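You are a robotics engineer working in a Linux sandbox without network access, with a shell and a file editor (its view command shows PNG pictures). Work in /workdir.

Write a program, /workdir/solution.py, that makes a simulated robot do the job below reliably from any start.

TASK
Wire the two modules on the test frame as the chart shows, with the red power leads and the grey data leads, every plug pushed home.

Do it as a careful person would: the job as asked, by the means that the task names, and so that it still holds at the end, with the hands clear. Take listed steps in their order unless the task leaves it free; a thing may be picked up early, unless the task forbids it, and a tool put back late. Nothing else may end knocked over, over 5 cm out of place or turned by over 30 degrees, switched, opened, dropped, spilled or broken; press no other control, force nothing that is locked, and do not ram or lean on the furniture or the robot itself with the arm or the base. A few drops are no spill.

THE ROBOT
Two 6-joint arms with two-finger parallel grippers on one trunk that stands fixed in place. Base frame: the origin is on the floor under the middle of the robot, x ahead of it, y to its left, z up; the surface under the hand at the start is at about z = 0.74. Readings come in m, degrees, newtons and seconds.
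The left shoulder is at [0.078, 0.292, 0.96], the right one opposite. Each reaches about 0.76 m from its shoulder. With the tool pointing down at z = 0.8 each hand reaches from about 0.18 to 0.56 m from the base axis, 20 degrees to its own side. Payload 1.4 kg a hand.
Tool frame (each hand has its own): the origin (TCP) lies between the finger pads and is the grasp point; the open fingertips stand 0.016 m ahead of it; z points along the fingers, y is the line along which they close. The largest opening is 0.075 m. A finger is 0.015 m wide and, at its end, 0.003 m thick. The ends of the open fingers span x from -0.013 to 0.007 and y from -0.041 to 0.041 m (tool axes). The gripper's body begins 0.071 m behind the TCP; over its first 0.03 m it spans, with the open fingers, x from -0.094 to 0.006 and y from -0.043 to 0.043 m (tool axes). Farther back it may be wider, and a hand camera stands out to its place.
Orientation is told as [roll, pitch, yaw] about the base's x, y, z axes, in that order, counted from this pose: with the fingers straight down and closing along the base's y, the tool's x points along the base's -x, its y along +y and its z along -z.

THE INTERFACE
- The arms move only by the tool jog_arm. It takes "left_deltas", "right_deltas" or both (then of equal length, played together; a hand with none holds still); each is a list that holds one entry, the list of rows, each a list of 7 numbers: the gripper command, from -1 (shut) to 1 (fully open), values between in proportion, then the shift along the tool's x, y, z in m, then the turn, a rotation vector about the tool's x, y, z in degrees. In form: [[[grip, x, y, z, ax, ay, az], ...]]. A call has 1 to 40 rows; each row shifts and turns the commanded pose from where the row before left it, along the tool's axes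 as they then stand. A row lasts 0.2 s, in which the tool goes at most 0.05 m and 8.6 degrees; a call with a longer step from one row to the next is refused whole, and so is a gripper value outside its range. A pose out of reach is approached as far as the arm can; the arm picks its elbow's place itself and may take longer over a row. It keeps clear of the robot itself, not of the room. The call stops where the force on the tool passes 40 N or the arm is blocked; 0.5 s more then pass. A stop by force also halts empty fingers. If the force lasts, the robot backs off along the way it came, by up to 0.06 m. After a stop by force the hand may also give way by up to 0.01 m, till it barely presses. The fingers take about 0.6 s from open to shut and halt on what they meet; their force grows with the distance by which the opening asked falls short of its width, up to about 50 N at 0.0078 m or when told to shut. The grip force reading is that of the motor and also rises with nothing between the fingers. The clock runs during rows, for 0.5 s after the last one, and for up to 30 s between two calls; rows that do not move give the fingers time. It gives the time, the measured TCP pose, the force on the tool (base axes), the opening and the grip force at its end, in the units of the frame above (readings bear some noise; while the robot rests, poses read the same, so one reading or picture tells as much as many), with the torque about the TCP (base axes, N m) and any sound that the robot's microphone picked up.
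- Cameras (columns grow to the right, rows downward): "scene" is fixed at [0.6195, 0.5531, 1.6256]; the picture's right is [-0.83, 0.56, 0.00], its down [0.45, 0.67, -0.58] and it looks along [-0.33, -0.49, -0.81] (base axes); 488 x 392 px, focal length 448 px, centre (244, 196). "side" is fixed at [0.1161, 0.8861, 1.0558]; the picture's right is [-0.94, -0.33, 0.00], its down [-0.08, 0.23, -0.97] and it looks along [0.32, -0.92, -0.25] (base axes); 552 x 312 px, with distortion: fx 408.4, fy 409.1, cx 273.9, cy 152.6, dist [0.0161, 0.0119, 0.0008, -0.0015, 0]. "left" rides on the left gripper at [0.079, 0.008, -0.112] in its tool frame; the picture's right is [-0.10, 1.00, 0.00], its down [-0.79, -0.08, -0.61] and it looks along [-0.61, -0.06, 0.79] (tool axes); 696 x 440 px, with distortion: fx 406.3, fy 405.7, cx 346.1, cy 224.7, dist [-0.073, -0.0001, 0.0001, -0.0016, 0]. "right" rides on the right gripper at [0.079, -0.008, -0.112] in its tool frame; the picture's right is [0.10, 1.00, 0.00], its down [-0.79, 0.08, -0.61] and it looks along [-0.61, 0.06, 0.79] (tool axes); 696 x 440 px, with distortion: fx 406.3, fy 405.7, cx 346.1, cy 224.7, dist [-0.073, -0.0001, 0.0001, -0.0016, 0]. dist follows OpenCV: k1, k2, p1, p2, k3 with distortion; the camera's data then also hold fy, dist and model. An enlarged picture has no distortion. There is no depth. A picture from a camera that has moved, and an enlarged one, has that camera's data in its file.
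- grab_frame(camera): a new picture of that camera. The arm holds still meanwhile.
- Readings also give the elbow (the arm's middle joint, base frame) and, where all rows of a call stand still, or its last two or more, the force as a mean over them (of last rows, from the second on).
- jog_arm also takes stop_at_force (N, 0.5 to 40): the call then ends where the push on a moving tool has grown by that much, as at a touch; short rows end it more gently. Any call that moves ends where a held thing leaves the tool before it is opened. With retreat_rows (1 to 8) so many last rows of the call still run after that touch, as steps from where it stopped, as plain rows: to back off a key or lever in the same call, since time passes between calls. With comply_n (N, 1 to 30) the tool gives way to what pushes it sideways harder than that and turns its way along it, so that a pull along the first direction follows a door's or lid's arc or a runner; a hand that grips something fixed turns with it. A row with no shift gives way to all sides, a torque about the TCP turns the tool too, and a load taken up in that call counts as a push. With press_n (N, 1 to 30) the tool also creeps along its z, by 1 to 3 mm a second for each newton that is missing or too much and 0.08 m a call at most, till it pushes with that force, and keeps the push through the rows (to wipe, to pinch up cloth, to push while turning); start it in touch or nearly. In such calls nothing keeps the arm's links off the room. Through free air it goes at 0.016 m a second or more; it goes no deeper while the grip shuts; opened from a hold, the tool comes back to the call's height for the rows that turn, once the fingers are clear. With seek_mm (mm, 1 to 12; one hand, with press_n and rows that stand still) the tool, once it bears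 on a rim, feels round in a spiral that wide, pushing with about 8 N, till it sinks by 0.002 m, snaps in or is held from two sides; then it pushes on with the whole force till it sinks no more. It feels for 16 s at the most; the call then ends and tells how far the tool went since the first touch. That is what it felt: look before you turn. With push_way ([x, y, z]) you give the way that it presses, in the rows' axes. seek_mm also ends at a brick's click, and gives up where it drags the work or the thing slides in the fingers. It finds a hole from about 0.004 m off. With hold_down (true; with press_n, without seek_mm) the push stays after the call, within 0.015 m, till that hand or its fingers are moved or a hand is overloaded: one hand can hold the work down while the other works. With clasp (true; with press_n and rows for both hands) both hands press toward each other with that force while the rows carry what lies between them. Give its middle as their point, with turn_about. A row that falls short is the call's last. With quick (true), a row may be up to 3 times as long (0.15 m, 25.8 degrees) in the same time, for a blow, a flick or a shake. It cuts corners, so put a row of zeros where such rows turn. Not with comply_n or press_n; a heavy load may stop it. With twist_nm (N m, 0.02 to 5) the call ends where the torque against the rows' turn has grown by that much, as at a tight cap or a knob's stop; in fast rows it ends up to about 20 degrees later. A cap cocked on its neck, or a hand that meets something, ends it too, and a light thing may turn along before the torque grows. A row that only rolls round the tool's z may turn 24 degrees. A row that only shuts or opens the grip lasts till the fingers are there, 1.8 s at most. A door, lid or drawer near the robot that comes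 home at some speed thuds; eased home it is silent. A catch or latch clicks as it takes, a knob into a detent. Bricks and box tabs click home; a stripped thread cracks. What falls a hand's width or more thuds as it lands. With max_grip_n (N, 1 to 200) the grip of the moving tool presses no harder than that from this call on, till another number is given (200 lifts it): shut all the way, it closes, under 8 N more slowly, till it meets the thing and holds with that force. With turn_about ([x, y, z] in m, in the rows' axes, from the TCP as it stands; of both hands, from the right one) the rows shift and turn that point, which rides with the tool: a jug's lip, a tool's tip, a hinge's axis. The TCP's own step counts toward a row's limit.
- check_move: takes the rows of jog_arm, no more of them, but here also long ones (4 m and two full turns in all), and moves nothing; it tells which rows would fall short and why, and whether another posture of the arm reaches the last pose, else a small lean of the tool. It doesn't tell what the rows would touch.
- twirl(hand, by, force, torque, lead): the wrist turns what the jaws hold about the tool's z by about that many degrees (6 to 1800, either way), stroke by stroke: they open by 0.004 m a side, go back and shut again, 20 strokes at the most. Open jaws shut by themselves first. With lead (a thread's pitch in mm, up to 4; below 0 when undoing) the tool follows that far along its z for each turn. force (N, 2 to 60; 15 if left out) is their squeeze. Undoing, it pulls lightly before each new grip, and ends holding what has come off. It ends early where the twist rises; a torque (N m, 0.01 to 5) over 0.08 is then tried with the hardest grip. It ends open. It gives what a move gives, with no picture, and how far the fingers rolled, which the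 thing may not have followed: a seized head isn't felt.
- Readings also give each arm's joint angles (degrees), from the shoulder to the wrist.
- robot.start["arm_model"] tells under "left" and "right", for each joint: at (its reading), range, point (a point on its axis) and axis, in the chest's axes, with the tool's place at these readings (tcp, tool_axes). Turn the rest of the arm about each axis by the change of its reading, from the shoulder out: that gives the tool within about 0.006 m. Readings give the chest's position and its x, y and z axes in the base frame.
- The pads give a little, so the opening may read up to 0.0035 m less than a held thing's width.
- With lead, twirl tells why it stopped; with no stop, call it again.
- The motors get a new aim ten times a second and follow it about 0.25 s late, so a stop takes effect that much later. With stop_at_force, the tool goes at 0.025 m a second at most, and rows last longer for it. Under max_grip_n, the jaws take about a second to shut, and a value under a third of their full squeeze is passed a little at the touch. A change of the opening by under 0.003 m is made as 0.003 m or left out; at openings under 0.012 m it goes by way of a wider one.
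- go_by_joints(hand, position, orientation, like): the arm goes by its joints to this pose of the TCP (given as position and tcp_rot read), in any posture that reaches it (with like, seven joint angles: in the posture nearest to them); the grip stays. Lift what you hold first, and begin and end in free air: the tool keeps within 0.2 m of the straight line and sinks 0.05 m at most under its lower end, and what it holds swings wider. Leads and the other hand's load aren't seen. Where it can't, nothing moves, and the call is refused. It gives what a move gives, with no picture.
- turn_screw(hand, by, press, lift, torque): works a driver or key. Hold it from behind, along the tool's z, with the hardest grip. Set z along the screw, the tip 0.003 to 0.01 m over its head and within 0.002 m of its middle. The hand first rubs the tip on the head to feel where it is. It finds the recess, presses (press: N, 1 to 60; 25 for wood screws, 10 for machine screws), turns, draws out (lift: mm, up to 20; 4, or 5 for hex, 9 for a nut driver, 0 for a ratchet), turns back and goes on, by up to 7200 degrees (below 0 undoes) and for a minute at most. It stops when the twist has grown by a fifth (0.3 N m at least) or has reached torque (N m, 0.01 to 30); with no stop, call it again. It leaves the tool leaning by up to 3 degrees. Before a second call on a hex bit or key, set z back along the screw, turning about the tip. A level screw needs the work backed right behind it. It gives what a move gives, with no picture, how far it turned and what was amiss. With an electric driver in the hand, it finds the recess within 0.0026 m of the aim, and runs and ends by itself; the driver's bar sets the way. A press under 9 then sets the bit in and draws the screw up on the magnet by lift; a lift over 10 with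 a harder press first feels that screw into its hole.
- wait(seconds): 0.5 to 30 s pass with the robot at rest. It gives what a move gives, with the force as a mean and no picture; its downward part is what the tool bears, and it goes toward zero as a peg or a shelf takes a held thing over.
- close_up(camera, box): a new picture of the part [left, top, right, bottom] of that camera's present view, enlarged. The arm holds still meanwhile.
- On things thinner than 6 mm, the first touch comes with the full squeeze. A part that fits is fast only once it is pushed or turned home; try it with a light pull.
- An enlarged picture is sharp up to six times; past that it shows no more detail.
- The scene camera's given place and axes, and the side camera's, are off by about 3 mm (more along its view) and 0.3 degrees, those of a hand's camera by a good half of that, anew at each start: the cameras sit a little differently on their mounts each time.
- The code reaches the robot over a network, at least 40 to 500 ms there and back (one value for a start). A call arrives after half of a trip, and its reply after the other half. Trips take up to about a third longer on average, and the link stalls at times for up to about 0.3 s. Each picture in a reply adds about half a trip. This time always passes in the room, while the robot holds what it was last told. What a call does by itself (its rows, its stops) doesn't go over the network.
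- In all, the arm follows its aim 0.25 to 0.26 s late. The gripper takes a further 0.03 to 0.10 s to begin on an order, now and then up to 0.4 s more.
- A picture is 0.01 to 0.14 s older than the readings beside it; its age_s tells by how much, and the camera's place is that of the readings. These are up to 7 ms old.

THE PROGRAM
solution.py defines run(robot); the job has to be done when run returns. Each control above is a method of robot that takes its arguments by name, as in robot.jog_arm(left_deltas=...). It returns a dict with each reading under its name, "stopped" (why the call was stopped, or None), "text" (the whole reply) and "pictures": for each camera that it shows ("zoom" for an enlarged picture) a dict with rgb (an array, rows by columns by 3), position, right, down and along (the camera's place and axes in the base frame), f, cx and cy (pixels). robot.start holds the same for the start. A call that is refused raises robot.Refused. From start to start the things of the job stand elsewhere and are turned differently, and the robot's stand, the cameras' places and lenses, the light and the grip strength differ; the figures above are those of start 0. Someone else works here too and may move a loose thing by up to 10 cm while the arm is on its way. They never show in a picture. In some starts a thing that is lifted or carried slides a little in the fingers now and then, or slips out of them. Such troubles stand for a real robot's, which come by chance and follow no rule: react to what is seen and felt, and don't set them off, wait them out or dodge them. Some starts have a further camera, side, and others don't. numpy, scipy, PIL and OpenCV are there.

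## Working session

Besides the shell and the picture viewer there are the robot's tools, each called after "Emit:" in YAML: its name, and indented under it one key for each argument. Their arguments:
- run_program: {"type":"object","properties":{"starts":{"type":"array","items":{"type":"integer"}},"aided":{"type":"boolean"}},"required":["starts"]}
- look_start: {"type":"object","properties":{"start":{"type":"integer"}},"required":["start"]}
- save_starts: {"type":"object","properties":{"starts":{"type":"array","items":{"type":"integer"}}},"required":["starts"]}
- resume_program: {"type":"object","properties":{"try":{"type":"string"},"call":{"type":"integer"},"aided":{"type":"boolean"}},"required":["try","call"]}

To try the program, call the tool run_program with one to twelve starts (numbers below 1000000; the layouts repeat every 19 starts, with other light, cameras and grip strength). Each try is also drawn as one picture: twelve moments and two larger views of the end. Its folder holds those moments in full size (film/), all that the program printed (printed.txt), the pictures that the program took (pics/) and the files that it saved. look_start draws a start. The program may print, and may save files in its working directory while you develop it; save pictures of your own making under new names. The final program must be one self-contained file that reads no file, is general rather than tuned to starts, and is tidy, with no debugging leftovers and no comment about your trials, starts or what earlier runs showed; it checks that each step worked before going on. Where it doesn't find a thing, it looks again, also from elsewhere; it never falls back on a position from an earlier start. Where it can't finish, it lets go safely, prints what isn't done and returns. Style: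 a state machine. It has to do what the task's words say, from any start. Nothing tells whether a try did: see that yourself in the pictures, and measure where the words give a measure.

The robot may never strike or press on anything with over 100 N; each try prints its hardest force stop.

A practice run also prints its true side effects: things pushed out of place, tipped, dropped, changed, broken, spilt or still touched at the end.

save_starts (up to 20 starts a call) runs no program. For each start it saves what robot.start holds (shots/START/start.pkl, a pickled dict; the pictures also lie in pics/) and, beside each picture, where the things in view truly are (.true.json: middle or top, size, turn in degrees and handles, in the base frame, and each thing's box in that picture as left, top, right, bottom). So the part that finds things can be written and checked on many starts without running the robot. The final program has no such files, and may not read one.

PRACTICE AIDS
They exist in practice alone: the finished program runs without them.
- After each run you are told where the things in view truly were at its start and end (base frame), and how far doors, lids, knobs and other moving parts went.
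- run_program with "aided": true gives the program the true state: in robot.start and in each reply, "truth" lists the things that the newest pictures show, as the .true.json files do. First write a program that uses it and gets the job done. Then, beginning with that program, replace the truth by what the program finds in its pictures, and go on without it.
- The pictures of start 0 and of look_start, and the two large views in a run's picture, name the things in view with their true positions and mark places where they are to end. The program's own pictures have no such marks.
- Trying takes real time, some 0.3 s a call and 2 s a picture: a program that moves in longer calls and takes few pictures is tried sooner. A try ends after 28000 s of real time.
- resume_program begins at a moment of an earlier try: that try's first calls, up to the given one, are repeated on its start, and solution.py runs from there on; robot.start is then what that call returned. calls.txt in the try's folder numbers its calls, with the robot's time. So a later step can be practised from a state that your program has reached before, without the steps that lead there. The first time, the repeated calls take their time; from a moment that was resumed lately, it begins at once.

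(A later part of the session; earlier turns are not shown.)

```bash
cd /workdir && cat src/60_sight.py src/70_plugs.py
```

```text
# ---------------------------------------------------------------- finding the test frame

def find_frame(view):
    """The test frame's rough pose, from the colours of its boxes; None if they aren't there."""
    step = 2 * MM
    colours, shown, places = view.from_above((0.15, -0.4), (0.7, 0.45), TABLE_Z + 37 * MM, step)
    red, green, blue = np.moveaxis(colours / (colours.sum(2, keepdims=True) + 30), 2, 0)
    marks = {"blue": blue - red, "green": 2 * (green - np.maximum(red, blue)),
             "sender": np.minimum(red, green) - blue - 0.1}
    x, y = np.meshgrid(np.arange(-80, 160, step / MM), np.arange(-200, 200, step / MM), indexing="ij")
    best_score, best = 0.04, None
    for yaw in np.arange(-24, 25, 2) * DEG:
        u, v = x * np.cos(yaw) + y * np.sin(yaw), y * np.cos(yaw) - x * np.sin(yaw)
        scores = 0
        for name, mark in marks.items():
            x0, x1, y0, y1, _ = BOXES[name]
            inside = ((u > x0) & (u < x1) & (v > y0) & (v < y1)).astype(np.float32)
            mark = (np.clip(mark, 0, 0.2) * shown).astype(np.float32)
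            scores = scores + cv2.matchTemplate(mark, inside - inside.mean(), cv2.TM_CCORR) / inside.sum() / 3
        if scores.max() > best_score:
            corner = places[np.unravel_index(scores.argmax(), scores.shape)]
            best_score = scores.max()
            best = pose(turn(Z * yaw), (corner[0] + 80 * MM, corner[1] + 200 * MM, TABLE_Z))
    return best


def levelled(frame, eye):
    """The frame's pose, swung about the eye that saw it till it is level, and set on the table."""
    swing = turn(np.cross(frame[:3, 2], Z))
    frame = pose(swing, eye - swing @ eye) @ frame
    return pose(turn(Z * np.arctan2(frame[1, 0], frame[0, 0])), (*frame[:2, 3], TABLE_Z))


def fit_frame(view, frame, doubt):
    """Fits the frame's outline near its expected pose, searching as widely as the doubt asks for."""
    def outline(_):
        return FRAME_OUTLINE

    points = apply(frame, FRAME_OUTLINE[::9, :3])
    points = points[view.shows(points)]
    if len(points) < 3:
        return None
    tries = [frame @ from_step(sign * step) for step in np.linalg.cholesky(doubt).T for sign in (-1, 1)]
    moved = [view.project(apply(each @ inverse(frame), points)) - view.project(points) for each in tries]
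    blur = np.sqrt((np.array(moved) ** 2).sum((0, 2)).mean() / 2)
    millimetre = view.focal[0] * MM / view.depth(points).mean()
    starts = [frame]
    if blur > 0.7 * millimetre:
        middle, along = points.mean(0), view.pose[:3, 2]
        wide = blur > 6 * millimetre
        candidates = [pose(place=middle + along * depth) @ pose(turn(along * roll * DEG)) @ pose(place=-middle) @ frame
                      for roll in (np.arange(-7.5, 8, 1.5) if wide else (-1, 0, 1))
                      for depth in ((-0.015, 0, 0.015) if wide else (0,))]
        found = best_slide(view, outline, candidates, min(3 * blur + 4, 90), max(1.2, 0.8 * millimetre), 2)
        starts += [where for _, where in found]
    reaches = np.maximum(np.array([3.5, 2.5, 1.6, 1.2, 1.0]) * millimetre, (4, 3.5, 3, 2.5, 2.5))
    return max((Fit(view, outline, start, doubt, reaches, frame) for start in starts), key=lambda fit: fit.amount)


def fit_fingers(view, arm):
    """The fingers' true pose, from their outline in the arm's own picture."""
    def outline(_):
        return finger_outline(arm.opening)

    tool, scale = arm.camera @ inverse(arm.given_mount), view.focal[0] / 400
    candidates = [tool @ shift(-0.6 * depth, 0, 0.8 * depth) for depth in (-0.004, 0, 0.004)]
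    start = pose(tool[:3, :3], best_slide(view, outline, candidates, 22 * scale, scale)[0][1][:3, 3])
    return Fit(view, outline, start, spread(0.15, 3), np.array([4, 2.5, 2, 1.5]) * scale, tool)

# ---------------------------------------------------------------- plugs: their poses, and how to take them

HINGE_X = -2 * MM  # where along the hand's x a plug's hinge is put
PIVOT_SLIP = {"power": (2, 0, 1.8), "data": (2, 0, -1.9)}  # how a plug shifts in the fingers as it is turned (mm)
HOLE = np.array([-0.7, 0.15]) * MM  # where a nose that is in its hole appears to be, in the seat's axes
FINGER_REST = np.array([5.5, 0, 10]) * MM  # where the fingers rest on a box's edge while a plug is turned


def place_of(thing):
    return thing[:3, 3]


def cube(place, half):
    return np.array(place) + box_corners(-half, half, -half, half, -half, half)


def lying(place, heading, tilt=0.0, roll=0.0):
    """Pose of a plug whose nose has this heading and dips by the tilt."""
    return pose(turn(Z * heading) @ turn(Y * tilt) @ np.c_[Z, -Y, X] @ turn(Z * roll), place)


def attitude(plug):
    """Heading, tilt and roll of a plug's pose."""
    return np.arctan2(plug[1, 2], plug[0, 2]), -np.arcsin(plug[2, 2]), np.arctan2(-plug[2, 1], plug[2, 0])


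def wrapped(angle):
    return (angle + np.pi) % (2 * np.pi) - np.pi


def lean_of(held):
    """The angle from a held plug's nose to the fingers; it is the hand's lean when the plug stands upright."""
    return np.arctan2(held[0, 2], held[2, 2])


def merit(fit):
    return fit.support * fit.amount ** 0.3


def level_spread(plug, tipping, turning, sideways, height):
    """Covariance of a lying plug's pose, from standard deviations about and along level axes (degrees, mm)."""
    level = adjoint(pose(plug[:3, :3].T))
    return level @ spread((tipping, tipping, turning), (sideways, sideways, height)) @ level.T


def fit_plug(view, outline, candidates, reach, covariance, expected=None, count=4, resting=False):
    """The best fit of a plug that is within reach (mm) of one of the candidate poses; None if none shows."""
    millimetre = view.focal[0] * MM / view.depth(place_of(candidates[0]))
    blur = max(1.2, min(0.8, 0.06 * reach + 0.1) * millimetre)
    starts = [where for _, where in best_slide(view, outline, candidates, reach * millimetre, blur, count)]
    reaches = np.maximum(np.array([2.2, 1.5, 1.0, 0.7, 0.5]) * millimetre, 2.5)
    if resting:
        starts += [Fit(view, outline, start, level_spread(start, 0.3, 10, 6, 0.5), reaches[[0, 0, 1, 2]]).pose
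                   for start in starts]
    fits = [Fit(view, outline, start, covariance, reaches[2 * (k >= count):], expected)
            for k, start in enumerate(starts)]
    return max(fits, key=merit, default=None)


def fit_lying(view, shape, place, headings, tilts=(0, 16), rolls=np.arange(0, 180, 22.5)):
    """A plug that lies near this place, rolled and tilted in any way."""
    candidates = [lying(place, heading, tilt * DEG, roll * DEG)
                  for heading, tilt, roll in itertools.product(headings, tilts, rolls)]
    fit = fit_plug(view, shape.outline, candidates, 12, spread(15, 8), count=6, resting=True)
    if fit is None or not fit.amount:
        return None
    height = apply(fit.pose, shape.corners)[:, 2].min() - TABLE_Z
    sight = unit(place_of(fit.pose) - view.eye)
    rested = pose(place=sight * -(height + 0.4 * MM) / sight[2]) @ fit.pose
    if height < 6 * MM or fit.support < 0.8:
        return fit_plug(view, shape.outline, [rested], 1.5, spread(8, 2), rested)
    return fit


def fit_held(view, outline, tool, held, play):
    """A plug between the fingers, near where it is thought to be held.

    The play tells how far it may be off: in lean (degrees), across the line of sight and along it (mm).
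    """
    turning, sliding, sinking = play
    centred = pose(turn(Y * lean_of(held)), held[:3, 3] * (1, 0, 1))
    sight = unit((centred[:3, 3] - apply(inverse(tool), view.eye)) * (1, 0, 1))
    axes = adjoint(pose(centred[:3, :3].T @ np.c_[np.cross(Y, sight), Y, sight]))
    covariance = axes @ spread((1.5, turning, 1.5), (sliding, 1, sinking)) @ axes.T
    steps = int(np.ceil(turning / 3))
    candidates = [tool @ pose(place=sight * depth * MM) @ centred @ pose(turn(Y * 5 * step * DEG))
                  for step in range(-steps, steps + 1) for depth in ((-sinking, 0, sinking) if sinking > 3 else (0,))]
    return fit_plug(view, outline, candidates, 2 * sliding + 1, covariance, tool @ centred)


class Terrain:
    """What the hand has to keep clear of: blocks that stand on the table, each in axes of its own."""

    ROOM = [(-300, 900, -900, -482, 900), (225, 900, -330, 330, 30), (255, 900, -330, 330, 100),
            (300, 900, -330, 330, 270), (-200, 900, 480, 900, 45)]

    def __init__(self, frame, seated=(), loose=()):
        self.blocks = [(frame, block) for block in (*BOXES.values(), PLATE, PANELS, *self.ROOM)]
        self.blocks += [(ROBOT_AXES, block) for block in (PLATFORM, *SHOULDERS)]
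        for kind, (x, y, z) in map(SOCKETS.get, seated):
            self.blocks.append((frame, (x - 6.5, x + 6.5, y - BODY[kind][1], y + BODY[kind][1], z + 24)))
            self.blocks.append((frame, (x - 4, x + 4, y - 4, y + 4, z + 38)))
        for plug in loose:
            self.blocks.append((pose(turn(Z * attitude(plug)[0]), (*plug[:2, 3], TABLE_Z)), (-13, 19, -11, 11, 13)))

    def clearance(self, points):
        least = (points[:, 2].min() - TABLE_Z) / MM + 2
        for where, (x0, x1, y0, y1, top) in self.blocks:
            x, y, z = apply(inverse(where), points).T / MM
            least = min(least, np.maximum.reduce([x0 - x, x - x1, y0 - y, y - y1, z - top]).min())
        return least * MM

    def hides(self, eye, points):
        """Which of the points lie in a block or behind one, as seen from the eye."""
        hidden = np.zeros(len(points), bool)
        for where, (x0, x1, y0, y1, top) in self.blocks:
            local = inverse(where)
            hidden |= hidden_by_box(apply(local, eye) / MM, apply(local, points) / MM, (x0, y0, -9), (x1, y1, top))
        return hidden

    def room_for(self, tool, opening):
        return self.clearance(apply(tool, hand_points(round(opening, 3))))

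    def raised(self, tool, opening, clearance):
        """The tool's pose, raised till the hand has this clearance (by 0.1 m at most)."""
        for height in np.arange(0, 0.1, 0.005):
            if self.room_for(shift(0, 0, height) @ tool, opening) >= clearance:
                break
        return shift(0, 0, height) @ tool


class Grasp:
    """A way to take a lying plug: across which faces, and with how much of a lean toward its nose."""

    PLAY = 12 * MM

    def __init__(self, plug, kind, quarter, lean, depth):
        self.shape = SHAPES[kind, quarter % 2 == 1]
        self.quarter, self.lean, self.depth = quarter, lean, depth
        self.opening = self.shape.width + self.PLAY
        self.plug = plug @ pose(turn(Z * quarter * np.pi / 2))
        heading, tilt, self.roll = attitude(self.plug)
        self.followed = np.clip(self.roll, -28 * DEG, 28 * DEG)
        axes = turn(Y * (90 - lean) * DEG)
        lowest = (np.array([(5, 0, 16), (-6, 0, 16), (-16.8, 0, 5)]) * MM @ axes[:, 0]).min()
        x = HINGE_X - (axes @ self.shape.hinge)[0]
        self.held = pose(axes, (x, 0, (lowest + depth * MM - x * axes[0, 0]) / axes[2, 0]))
        self.tool = lying(plug[:3, 3], heading, tilt, self.followed) @ inverse(self.held)


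def plan_grasp(arm, terrain, plug, kind, leans=range(50, -16, -5), spare=0.0):
    """The best grasp that is within reach and clear, with room to spare beside the fingers; None if there is none."""
    ways = []
    for quarter in range(4):
        roll = abs(attitude(plug @ pose(turn(Z * quarter * np.pi / 2)))[2]) / DEG
        ways += [(min(lean, 30) + 0.1 * lean + 6 * depth - 1.5 * roll - 15 * (quarter % 2), quarter, lean, depth)
                 for lean, depth in itertools.product(leans, (4.5, 3)) if roll < 60]
    for _, *way in sorted(ways, reverse=True):
        grasp = Grasp(plug, kind, *way)
        heel = apply(grasp.tool, [(-0.093, side * 0.055, -0.053) for side in (-1, 1)])
        if (heel[:, 2].min() > TABLE_Z + 8 * MM
                and all(terrain.room_for(grasp.tool, grasp.opening + wider) > 2 * MM for wider in {0.0, 2 * spare})
                and arm.aim(grasp.tool)[2] > 3 * DEG):
            return grasp
    return None


def plan_slide(arm, terrain, plug, kind, tether):
    """How to slide a plug, under the shut fingertips, to where it can be taken; None if there is no way.

    Gives the hand's pose on the plug and the shift. The tether is where the lead's other end is plugged in, if it is.
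    """
    skin = apply(plug, SHAPES[kind, False].skin)
    here, top = place_of(plug), np.r_[plug[:2, 3], skin[:, 2].max()]
    least = min(terrain.clearance(skin + 1 * MM * Z), 1 * MM) - 0.5 * MM
    ways = [turn(Z * angle * DEG) @ X * length * MM
            for length in (30, 45, 60, 80, 110, 150, 190) for angle in range(0, 360, 20)]

    def cost(way):
        pull = [np.linalg.norm(here + way - end) - max(np.linalg.norm(here - end), 0.13) for end in tether]
        return np.linalg.norm(way) + max([0] + pull)

    for way in sorted(ways, key=cost):
        goal = lying(np.r_[(here + way)[:2], TABLE_Z + 6.5 * MM], attitude(plug)[0])
        if (all(terrain.clearance(skin + 1 * MM * Z + way * part) > least for part in np.linspace(0.1, 1, 10))
                and plan_grasp(arm, terrain, goal, kind, (10, -5), 8 * MM)):
            for pitch, roll, yaw in itertools.product((-5, -20, 15, -35), (0, 15, -15), (0, 30, -30, 60, -60, 90, -90)):
                tool = pose(tool_axes(roll, pitch, yaw), top) @ shift(-2 * MM, 0, -16.5 * MM)
                path = [pose(place=way * part) @ tool for part in np.linspace(0, 1, 5)]
                if (all(terrain.room_for(shift(0, 0, 3 * MM) @ each, 0) > 2.5 * MM for each in path)
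                        and all(arm.aim(each)[2] > 3 * DEG for each in path[::4])):
                    return tool, way
    return None


def plan_pivot(arm, terrain, frame, shape, held, wanted):
    """How to turn a held plug toward the wanted lean against the back of a box; None if there is no room.

    The nose meets the wall first; then the fingers come to rest on the wall's top edge and rock upright
    on it. Gives the hand's poses before they touch, those after, and the plug's pose in the hand at the end.
    """
    hinge = apply(held, shape.hinge) * (1, 0, 1)
    corners = np.array([(shape.nose[0], 0, 20), (shape.body[0], 0, 12)]) * MM - shape.hinge

    def out(tilt):
        return (corners @ turn(Y * tilt)[0]).max()

    def lean_on_wall(pitch):
        tilts = np.arange(-10, 60) * DEG
        return pitch + np.interp((FINGER_REST - hinge) @ turn(-Y * pitch)[0], list(map(out, tilts)), tilts)

    def hand(edge, pitch, point):
        return frame @ pose(tool_axes(0, -pitch / DEG, 0), edge) @ shift(*-point)

    def paths(edge, pitches):
        first, last = lean_of(held) - pitches[0], lean_on_wall(pitches[0]) - pitches[0]
        tilts = np.linspace(first, last, 2 + int(abs(first - last) / (8 * DEG)))
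        drops = np.array([corners[0] @ turn(Y * tilt)[2] for tilt in tilts])
        deepest = drops[-1] - (FINGER_REST - hinge) @ turn(-Y * pitches[0])[2]
        depths = np.interp(tilts, [last, max(last, 30 * DEG) + DEG], [deepest, 13 * MM])
        free = [hand(edge + (out(tilt) + 3 * MM * (tilt == first), 0, drop - depth), pitches[0], hinge)
                for tilt, drop, depth in zip(tilts[:-1], drops, depths)]
        return free, [hand(edge, pitch, FINGER_REST) for pitch in pitches]

    here = apply(inverse(frame), arm.tool[:3, 3])
    edges = [np.array([x1, y, top]) * MM for _, x1, y0, y1, top in (BOXES["supply"], BOXES["sender"])
             for y in np.arange(y0 + 18, y1 - 16, 6)]
    least = next((pitch for pitch in np.arange(-6, 30) * DEG if lean_on_wall(pitch) >= wanted), 30 * DEG)
    for end in least + np.arange(0, 16, 3) * DEG:
        start = max(end, min(lean_of(held) - 42 * DEG, 45 * DEG))
        pitches = np.linspace(start, end, 2 + int((start - end) / (9 * DEG)))
        for edge in sorted(edges, key=lambda edge: abs(edge[1] - here[1])):
            free, resting = paths(edge, pitches)
            if all(terrain.room_for(pose(place=4 * MM * frame[:3, 0]) @ tool, shape.width) > 1 * MM
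                   and arm.aim(tool)[2] > 2 * DEG for tool in (resting[0], resting[-1])):
                swing = pose(turn(Y * (lean_on_wall(end) - lean_of(held))), hinge + np.array(PIVOT_SLIP[shape.kind]) * MM)
                return free, resting, swing @ shift(*-hinge) @ held
    return None


def viewpoint(arm, terrain, place, yaw):
    """A pose of the open hand from which its camera sees this place well, or None."""
    for turned, pitch in itertools.product((yaw, yaw / 2, 0), (0, -15, 15, 25, 35, -30)):
        tool = pose(tool_axes(0, pitch, turned / DEG), place) @ shift(0.014, 0, -0.065)
        tool = terrain.raised(tool, 0.075, 12 * MM)
        eye = apply(tool, arm.mount[:3, 3])
        if (not terrain.hides(eye, place + box_corners(-10, 10, -10, 10, 8, 10)).any()
                and terrain.room_for(tool, 0.075) > 10 * MM and arm.aim(tool)[2] > 3 * DEG):
            return tool
    return None


def resting_pose(arm, middle):
    """Where a hand is out of the other one's way, if the work lies at this y."""
    return pose(tool_axes(0, 0, 0), (0.22, 0.5 * middle + 0.33 * SIDE[arm.hand], 1.02))


def free_place(arm, terrain, frame, shape, held, sockets, loose):
    """The hand's pose for laying a held plug down: clear of other things, and in reach of the lead's other end."""
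    best, best_score = None, -np.inf
    for pitch in {np.clip(90 - lean_of(held) / DEG, -30, most) for most in (30, 8)}:
        axes = tool_axes(0, pitch, 0)
        drop = min(apply(pose(axes) @ held, shape.corners)[:, 2].min(), -17 * MM)
        for x, y in itertools.product(np.arange(-130, 61, 20) * MM, np.arange(0, 361, 20) * MM):
            place = apply(frame, (x, y * SIDE[arm.hand], 2 * MM - drop))
            tool = pose(axes, place)
            away = min([np.linalg.norm(place - place_of(other)) for other in loose] + [0.07])
            taut = max([np.linalg.norm(place - place_of(seat(frame, socket, 0))) - 0.24 for socket in sockets] + [0])
            room = min(terrain.room_for(shift(0, 0, 0.04) @ tool, 0.075), 0.04)
            score = 2 * away - 4 * taut + room - 0.1 * abs(x + 0.05) + 0.001 * pitch
            if score > best_score and terrain.room_for(tool, 0.06) > 0 and arm.aim(tool)[2] > 0:
                best, best_score = tool, score
    return best


def seat(frame, socket, yaw):
    """Pose of a plug that is home in the socket, for a hand of this yaw (degrees)."""
    return frame @ pose(tool_axes(0, 0, yaw), (np.array(SOCKETS[socket][1]) + (0, 0, 12)) * MM)


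def likeliest_hole(rims):
    """Where to set the nose down, in the seat's axes, after it has met the rim at these places."""
    spots = np.stack(np.meshgrid(np.arange(-4, 4.1, 0.2), np.arange(-2, 2.05, 0.1)), -1) * MM
    chance = np.exp(-0.5 * (((spots - HOLE) / (0.9 * MM, 0.4 * MM)) ** 2).sum(-1))
    for rim in rims:
        chance *= np.where((np.abs(spots - rim[:2]) < (0.9 * MM, 0.45 * MM)).all(-1), 0.2, 1)
    return spots.reshape(-1, 2)[cv2.GaussianBlur(chance, (0, 0), 2.5).argmax()]


def upright_grip(lean):
    """Pose in the hand of a plug that is held for pushing in."""
    axes = turn(Y * lean)
    return pose(axes, np.array([-1, 0, 16]) * MM - axes[:, 2] * 4 * MM)


def least_lean(arm, where):
    """The least lean at which the arm reaches a seat and the space over it."""
    for lean in np.arange(6, 60, 2) * DEG:
        if all(arm.aim(shift(0, 0, up) @ where @ inverse(upright_grip(lean)))[2] > 6 * DEG for up in (0, 0.035)):
            return lean
    return np.pi / 2
```

```bash
cd /workdir && cat src/80_find.py; sed -n 1,330p src/90_job.py
```

```text
# ---------------------------------------------------------------- finding loose plugs

ALL_HEADINGS = np.arange(0, 360, 10) * DEG
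TABLE_CORNER = np.array([-180, -464]) * MM  # the near right one, in the test frame's axes


def plug_spots(view, kind, frame, terrain):
    """Places on the table that stand out from it as a plug does: dark for data, bluish white for power."""
    colours, usable, places = view.from_above((0.12, -0.6), (0.64, 0.6), TABLE_Z + 7 * MM, 1.5 * MM)
    usable &= (apply(inverse(frame), places)[..., :2] > TABLE_CORNER).all(-1)
    usable[usable] = ~terrain.hides(view.eye, places[usable] - 3 * MM * Z)
    if usable.sum() < 500:
        return []
    level = np.log(colours + 8)
    mark = level[..., 2] if kind == "power" else -level.mean(2)
    mark = np.where(usable, mark - np.median(mark[usable]), 0)
    ground = (cv2.medianBlur(np.clip(128 + 80 * mark, 0, 255).astype(np.uint8), 41) - 128.0) / 80
    contrast = cv2.GaussianBlur(((mark - ground) * usable).astype(np.float32), (0, 0), 1)
    core = cv2.erode(contrast, cv2.getStructuringElement(cv2.MORPH_ELLIPSE, (7, 7)))
    core = cv2.GaussianBlur(np.maximum(core, 0), (0, 0), 2.5)
    peaks = (core == cv2.dilate(core, np.ones((13, 13)))) & (core > {"power": 0.07, "data": 0.2}[kind]) & usable
    return places[peaks][np.argsort(-core[peaks])[:6]]


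def unlike_a_pair(one, other):
    """How far (mm) two plugs are from lying side by side like those of one lead."""
    first, second = attitude(one)[0], attitude(other)[0]
    turned = wrapped(first - second)
    along, across, _ = turn(-Z * (second + turned / 2)) @ (place_of(one) - place_of(other)) / MM
    return np.linalg.norm([along, abs(across) - 42, min(0.3 * abs(turned) / DEG, 20)])


def loose_end(plugs, before, count):
    """Which plug belongs to the lead that has one end plugged in; None if that can't be told.

    There should be count plugs. That lead has been dragged since they lay at the poses before,
    while the plugs of an untouched lead still lie side by side.
    """
    moved = [min([gap(plug, other)[0] / MM for other in before] + [30]) for plug in plugs]
    if len(plugs) == 3:
        return int(np.argmin([min(unlike_a_pair(plugs[k - 1], plugs[k - 2]), 30) - moved[k] / 4 for k in range(3)]))
    ends = [k for k in range(len(plugs)) if count == 1 or moved[k] == 30]
    return ends[0] if len(ends) == 1 else None


def trails(plugs):
    """Points of the table where the cables of these plugs lie, if they run straight."""
    lengths = np.outer(np.linspace(0, -0.18, 19), Z)
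    return np.reshape([apply(lying(place_of(plug), attitude(plug)[0]), lengths)[:, :2] for plug in plugs], (-1, 2))


def strangers(plug, others):
    """Those of the other plugs that belong to another lead, before any has been moved."""
    return sorted(others, key=lambda other: unlike_a_pair(plug, other))[1:]


def may_be_tangled(plug, others):
    """Whether the plug's lead may lie across another one."""
    others = sorted(others, key=lambda other: unlike_a_pair(plug, other))
    return len(others) > 1 and cdist(trails([plug, others[0]]), trails(others[1:])).min() < 12 * MM


def open_spot(frame, side, loose):
    """A place on the table, on this side of the test frame and away from it and from the loose leads."""
    spots = np.array([(x, frame[1, 3] + side * y) for x in (0.28, 0.32) for y in (0.3, 0.33, 0.27, 0.36, 0.24, 0.39)])
    return spots[cdist(spots + (0.02, 0), trails(loose)).min(1, initial=0.07).argmax()]


def fit_seated(view, kind, home):
    """A plug that stands in the socket, at home or above it."""
    def outline(eye):
        points = SHAPES[kind, False].outline(eye)
        return points[points[:, 2] < 12.5 * MM]

    tries = [shift(0, 0, height * MM) @ home for height in (0, 2, 4, 6)]
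    covariance = spread(1, (0.2, 0.2, 3))
    reaches = np.maximum(np.array([1.5, 1.0, 0.7, 0.5]) * view.focal[0] * MM / view.depth(place_of(home)), 2.5)
    return max((Fit(view, outline, start, covariance, reaches) for start in tries), key=merit)

# ---------------------------------------------------------------- the job

# The chart's leads, in the order of work.
WIRING = [("green OUT", "blue IN"), ("C", "green 5 V"), ("blue 5 V", "A"), ("Y", "green IN")]
SPARES = {"power": ("A", "B"), "data": ("X", "Y")}  # sockets in which a plug can wait, while they are free
OWN_HAND = {"power": "left", "data": "right"}
CONTRAST = {"power": -1, "data": 1}  # white plugs are brighter than what is behind them, black ones darker
NOSE_TIP = shift(0, 0, 20 * MM)
RIM = 7.8 * MM  # how far from home a nose is that stands on its socket's rim
PIVOT_GRIP, TOUCH, TRIAL_PUSH, FIRM_PUSH, HARD_PUSH = 4, 3, 12, 30, 38  # newtons
# How far a held plug may be from where it is thought to be (see fit_held).
PLAY = {"taken": (4, 2, 0.7), "turned": (8, 2.5, 1.2), "unplugged": (2, 1, 0.3), "seen": (6, 2, 1), "slipped": (36, 7, 6)}
MOST_SETBACKS = 16
CALIBRATION_POSES = [((0, 0, 0), (-0.05, 0.04, 0.22)), ((0, 20, 0), (-0.04, 0.1, 0.12)),
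                     ((0, -45, 0), (-0.02, 0.08, 0.12)), ((0, -45, 0), (0, -0.06, 0.12)),
                     ((0, 10, -40), (-0.02, 0.1, 0.16)), ((0, 0, 30), (-0.02, -0.05, 0.15))]
SURVEY_POSES = [(0, (-0.05, 0.27, 0.25)), (20, (-0.11, 0.19, 0.18)), (7, (-0.12, 0.36, 0.23)), (0, (0.03, 0.31, 0.25))]


class Setback(Exception):
    """A step didn't work."""


class Job:
    """The state machine. Each state is a method that gives the next one."""

    def __init__(self, robot):
        self.rig = Rig(robot)
        self.frame = self.arm = self.shape = self.held = None
        self.lead, self.plugged = WIRING[0], {}
        self.loose, self.awkward, self.pressed_again = [], [], []
        self.setbacks = self.surveys = self.pops = 0
        self.calibrated = self.verified = False

    def run(self):
        state = self.locate
        while state:
            try:
                state = state()
            except (Setback, self.rig.robot.Refused) as setback:
                print("Setback:", setback)
                self.setbacks += 1
                state = self.recover if self.setbacks <= MOST_SETBACKS + 3 else None
        for first, second in self.open_leads:
            print(f"Not done: the lead from {first} to {second}.")
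        if not self.open_leads:
            print("All leads are plugged in." if self.verified else "Not done: the last check of the plugs.")

    # ---- helpers

    @property
    def open_leads(self):
        return [lead for lead in WIRING if any(self.plugged.get(socket) != lead for socket in lead)]

    @property
    def used(self):
        """The sockets that the lead in work is plugged into."""
        return [socket for socket, lead in self.plugged.items() if lead == self.lead]

    @property
    def missing(self):
        return [socket for socket in self.lead if socket not in self.plugged]

    @property
    def kind(self):
        return SOCKETS[self.lead[0]][0]

    @property
    def terrain(self):
        return Terrain(self.frame, self.plugged, self.loose)

    @property
    def nose(self):
        return place_of(self.held @ NOSE_TIP)

    @property
    def miss(self):
        """The step from where the nose's tip is at home, as last seen, to where it is."""
        return step_between(self.home, self.arm.tool @ self.held @ NOSE_TIP)

    @property
    def snapped(self):
        return self.rig.heard.count("snap") > self.snaps

    def check(self, stopped):
        if stopped:
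            raise Setback(stopped)

    def check_hold(self):
        if abs(self.arm.opening + 1 * MM - self.shape.width) > 2.5 * MM:
            raise Setback("the plug isn't held by its faces")

    def travel(self, goal, clearance, stride=0.03):
        """Takes the hand to a pose, passing over everything by the clearance."""
        arm, terrain = self.arm, self.terrain
        points = hand_points(round(arm.opening, 3))[::3]
        if self.held is not None:
            points = np.vstack([points, apply(self.held, self.shape.corners)])
        start = arm.tool
        lowest = max(start[2, 3], goal[2, 3])
        for level in lowest + np.arange(0, max(TABLE_Z + 0.26 - lowest, 0.001), 0.012):
            ends = [shift(0, 0, level - end[2, 3]) @ end for end in (start, goal)]
            if all(terrain.clearance(apply(between(*ends, part), points) - Z * clearance) > 2 * MM
                   for part in np.linspace(0, 1, 11)):
                break
        self.check(self.rig.sweep(arm, ends[0], *self.over_other_end(*ends), ends[1], goal, stride=stride))
        if gap(arm.tool, goal)[0] > 0.04:
            raise Setback("the hand doesn't get to its place")

    def over_other_end(self, start, goal):
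        """Where a held plug has to pass high over its lead's other end, so that the cable can't wind round the hand."""
        poses = []
        for socket in self.used if self.held is not None else ():
            end = place_of(seat(self.frame, socket, 0))
            if (start[1, 3] - end[1]) * (goal[1, 3] - end[1]) < 0:
                x = min((start[0, 3] + goal[0, 3]) / 2, end[0] - 0.04)
                poses = [pose(tool[:3, :3], (x, end[1] + 0.05 * np.sign(tool[1, 3] - end[1]), TABLE_Z + 0.2))
                         for tool in (start, goal)]
        return poses

    def take_over(self, arm):
        """Makes this the working arm, with the other one out of its way."""
        if self.arm is not arm:
            self.travel(resting_pose(self.arm, self.frame[1, 3]), 0.12, 0.04)
            self.arm = arm

    def sight_frame(self):
        """Refits the arm's errors with a look at the test frame; gives the view, and whether the frame showed well."""
        view = self.rig.look(self.arm)
        fit = fit_frame(view, self.frame, self.arm.doubt(self.frame))
        seen = fit is not None and fit.support > 0.6 and fit.amount > 20
        if seen:
            self.arm.learn(view, fit, self.frame)
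            view.pose = self.arm.camera
        return view, seen

    def look_at_held(self):
        return self.rig.look(self.arm, cube(apply(self.arm.tool @ self.held, Z * 2 * MM), 28))

    def sight_held(self, *tools):
        """Refits the held plug's pose from here and from these poses, whose backgrounds blend away."""
        self.check_hold()
        arm, views, contrast = self.arm, [self.look_at_held()], CONTRAST[self.kind]
        for tool in tools:
            self.check(self.rig.move(arm, tool))
            views.append(self.look_at_held())
        view = views[-1]
        view.rgb = (np.max if contrast > 0 else np.min)([each.rgb for each in views], axis=0)
        outline = functools.partial(self.shape.outline, contrast=contrast * bool(tools))
        fit = fit_held(view, outline, arm.tool, self.held, self.play)
        if fit is not None and fit.support < 0.85:
            slipped = fit_held(view, outline, arm.tool, self.held, PLAY["slipped"])
            fit = fit if merit(fit) > 0.8 * merit(slipped) else slipped
        if fit is None or fit.support < 0.6:
            raise Setback("the plug in the hand can't be made out")
        self.held, self.play = inverse(arm.tool) @ fit.pose, PLAY["seen"]

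    def sight_socket(self):
        """Looks past the held plug for where its nose's tip is at home."""
        view = self.look_at_held()
        for hull in self.shape.hulls:
            view.block(apply(self.arm.tool @ self.held, hull), 8)
        fit = fit_frame(view, self.frame, self.arm.doubt(self.frame))
        if fit is not None and fit.support > 0.4:
            self.home = seat(fit.pose, self.socket, self.yaw) @ NOSE_TIP

    def nose_to(self, spot, height):
        """Brings the nose's tip to this height over a spot of the socket's rim, upright if the arm allows."""
        arm, tip = self.arm, self.home @ shift(*spot, -RIM - height)
        in_hand = inverse(self.held @ NOSE_TIP)
        reading = arm.aim(tip @ in_hand, arm.joints)[0]
        easing = arm.eased(reading, arm.joints)[0][:3, :3] @ reading[:3, :3].T
        self.check(self.rig.move(arm, pose(easing @ tip[:3, :3], place_of(tip)) @ in_hand, stride=0.003))

    def hover(self, spot):
        """Steers the nose's tip by sight till it is just over this spot."""
        self.nose_to(spot, 6 * MM)
        self.nose_to(spot, 3 * MM)
        for _ in range(5):
            self.nose_to(spot, 2.5 * MM)
            self.sight_socket()
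            if (np.abs(self.miss[3:5] - spot) < (0.8 * MM, 0.5 * MM)).all():
                break

    def push(self, force, height=4 * MM):
        """Lowers the nose toward this height over home and pushes; gives the height at which it is seen to rest."""
        self.rig.press(self.arm, self.nose, max(0.0, -self.miss[5] - height), force)
        self.sight_socket()
        return -self.miss[5]

    def settle_on_rim(self):
        """Moves the held plug's pose along the line of sight till its nose stands on the rim."""
        sight = unit(self.nose - self.arm.mount[:3, 3])
        sinking = (inverse(self.home) @ self.arm.tool)[2, :3] @ sight
        self.held = pose(place=sight * (-RIM - self.miss[5]) / sinking) @ self.held

    def sight_seated(self, socket):
        """How far the plug in a socket stands over its home, as this hand's camera sees it; None if none shows."""
        home = seat(self.frame, socket, 0)
        view = self.rig.look(self.arm, cube(place_of(home), 40))
        blocked = view.blocked.copy()
        for other in self.plugged:
            view.block(apply(seat(self.frame, other, 0), box_corners(-8, 8, -14, 14, -24, 12)), 4)
        frame = fit_frame(view, self.frame, self.arm.doubt(self.frame))
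        if frame is None or frame.support < 0.4:
            return None
        view.blocked, home = blocked, seat(frame.pose, socket, 0)
        fit = fit_seated(view, SOCKETS[socket][0], home)
        return -step_between(home, fit.pose)[5] if fit.support > 0.6 else None

    def find_plugs(self, arm, count):
        """Looks over the arm's side of the table from one place after another till so many loose plugs are known."""
        shape, plugs = SHAPES[self.kind, False], self.loose
        for pitch, place in SURVEY_POSES:
            place = apply(self.frame, np.multiply(place, (1, SIDE[arm.hand], 1)))
            tool = pose(tool_axes(0, pitch, 0), (max(place[0], 0.22), *place[1:]))
            if arm.eased(arm.aim(tool)[0], arm.rest)[2] < 0:
                continue
            self.take_over(arm)
            arm.grip = -1.0
            self.travel(tool, 0.12, 0.04)
            spots = plug_spots(self.sight_frame()[0], self.kind, self.frame, Terrain(self.frame, self.plugged))
            for spot in spots[:count + 1]:
                if all(np.linalg.norm(spot - place_of(plug)) > 16 * MM for plug in plugs):
                    view = self.rig.look(arm, cube(spot, 26))
                    fit = fit_lying(view, shape, spot, ALL_HEADINGS, (0,), (0, 45, 90, 135))
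                    if (fit is not None and fit.support > 0.7 and fit.amount > 45
                            and all(gap(fit.pose, plug)[0] > 12 * MM for plug in plugs)):
                        plugs.append(fit.pose)
                if len(plugs) == count:
                    return

    def best_seat(self, arm, socket, edgewise):
        """The least lean at which the arm reaches the socket, and the hand's yaw for it."""
        yaws = (-90 * SIDE[arm.hand], 90 * SIDE[arm.hand]) if edgewise else (0,)
        return min(((least_lean(arm, seat(self.frame, socket, yaw)), yaw) for yaw in yaws), key=lambda way: way[0])

    def leans_too_far(self):
        return lean_of(self.held) > max(self.least_lean + 12 * DEG, 42 * DEG)

    def loosen(self, force):
        self.rig.jog(self.arm, [STILL] * 5, max_grip_n=force)

    # ---- states

    def locate(self):
        """Finds the test frame with the scene camera, or else with a hand's camera."""
        rig = self.rig
        for self.arm in rig.arms.values():
            self.check(rig.sweep(self.arm, resting_pose(self.arm, 0), stride=0.04))
        view = View(rig.picture("scene"))
        rough = find_frame(view)
        if rough is not None:
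            view = View(rig.picture("scene", view.box_round(apply(rough, box_corners(-70, 140, -180, 180, 0, 40)))))
            fit = fit_frame(view, rough, spread((0.3, 0.3, 2), (8, 8, 2)))
            if fit is not None and fit.support > 0.75:
                self.frame = levelled(fit.pose, view.eye)
                return self.calibrate
        for place in ((0.32, -0.02, 0.99), (0.28, -0.1, 0.97), (0.38, -0.05, 0.97), (0.3, 0.06, 0.97)):
            self.arm.grip = -1.0
            self.check(rig.sweep(self.arm, pose(tool_axes(0, 0, 0), place), stride=0.04))
            view = rig.look(self.arm)
            rough = find_frame(view)
            fit = None if rough is None else fit_frame(view, rough, spread(3, (8, 8, 15)))
            if fit is not None and fit.support > 0.75:
                self.frame = levelled(fit.pose, view.eye)
                return self.calibrate
        raise Setback("the test frame isn't to be seen")

    def calibrate(self):
        """Learns how each arm's readings differ from the truth."""
        rig = self.rig
        for arm in rig.arms.values():
            self.take_over(arm)
            if arm.opening < 0.07:
                rig.set_opening(arm, 0.075)
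            view = rig.look(arm, apply(arm.tool, box_corners(-20, 10, -62, 62, -20, 20)), blocking=False)
            arm.mount = inverse(fit_fingers(view, arm).pose) @ arm.camera
            arm.grip, side = -1.0, SIDE[arm.hand]
            for (roll, pitch, yaw), (x, y, z) in CALIBRATION_POSES:
                self.travel(self.frame @ pose(tool_axes(roll, pitch, yaw * side), (x, y * side, z)), 0.02, 0.04)
                self.sight_frame()
        self.calibrated = True
        return self.choose

    def choose(self):
        """Decides what to do next."""
        self.slides = self.pivots = self.presented = 0
        if self.setbacks > MOST_SETBACKS or self.verified:
            return self.finish
        if not self.calibrated:
            return self.locate
        if not self.open_leads or self.rig.heard.count("pop") > self.pops:
            return self.verify
        if self.lead not in self.open_leads:
            self.lead = self.open_leads[0]
        if len(self.used) < 2:
            return self.survey
        self.source, self.socket = min(itertools.product(self.used, self.missing),
                                       key=lambda way: gap(*(seat(self.frame, socket, 0) for socket in way))[0])
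        return self.grip

    def survey(self):
        """Finds the loose plugs of the lead's kind, and picks the one to take."""
        count = 4 - sum(SOCKETS[socket][0] == self.kind for socket in self.plugged)
        before, plugs, own = self.loose, [], self.rig.arms[OWN_HAND[self.kind]]
        self.loose = plugs
        self.find_plugs(own, count)
        if not plugs or self.used and loose_end(plugs, before, count) is None:
            self.find_plugs(self.rig.other(own), count)
        self.surveys += 1
        if self.used:
            pick = loose_end(plugs, before, count)
            if pick is None or self.surveys > 3:
                self.source, self.socket = self.used[0], None
                return self.grip
        elif plugs:
            pick = int(np.argmin([gap(plug, seat(self.frame, self.lead[0], 0))[0]
                                  + sum(gap(plug, other)[0] < 10 * MM for other in self.awkward) for plug in plugs]))
        else:
            raise Setback(f"no loose {self.kind} plug is to be seen")
        self.plug = plugs.pop(pick)
        self.awkward.append(self.plug)
        self.take_over(self.rig.arms["left" if self.plug[1, 3] > -0.08 * SIDE[OWN_HAND[self.kind]] else "right"])
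        return self.inspect

    def inspect(self):
        """Takes a close look at the plug and plans the grasp."""
        arm, terrain, shape = self.arm, self.terrain, SHAPES[self.kind, False]
        place, heading = place_of(self.plug), attitude(self.plug)[0]
```

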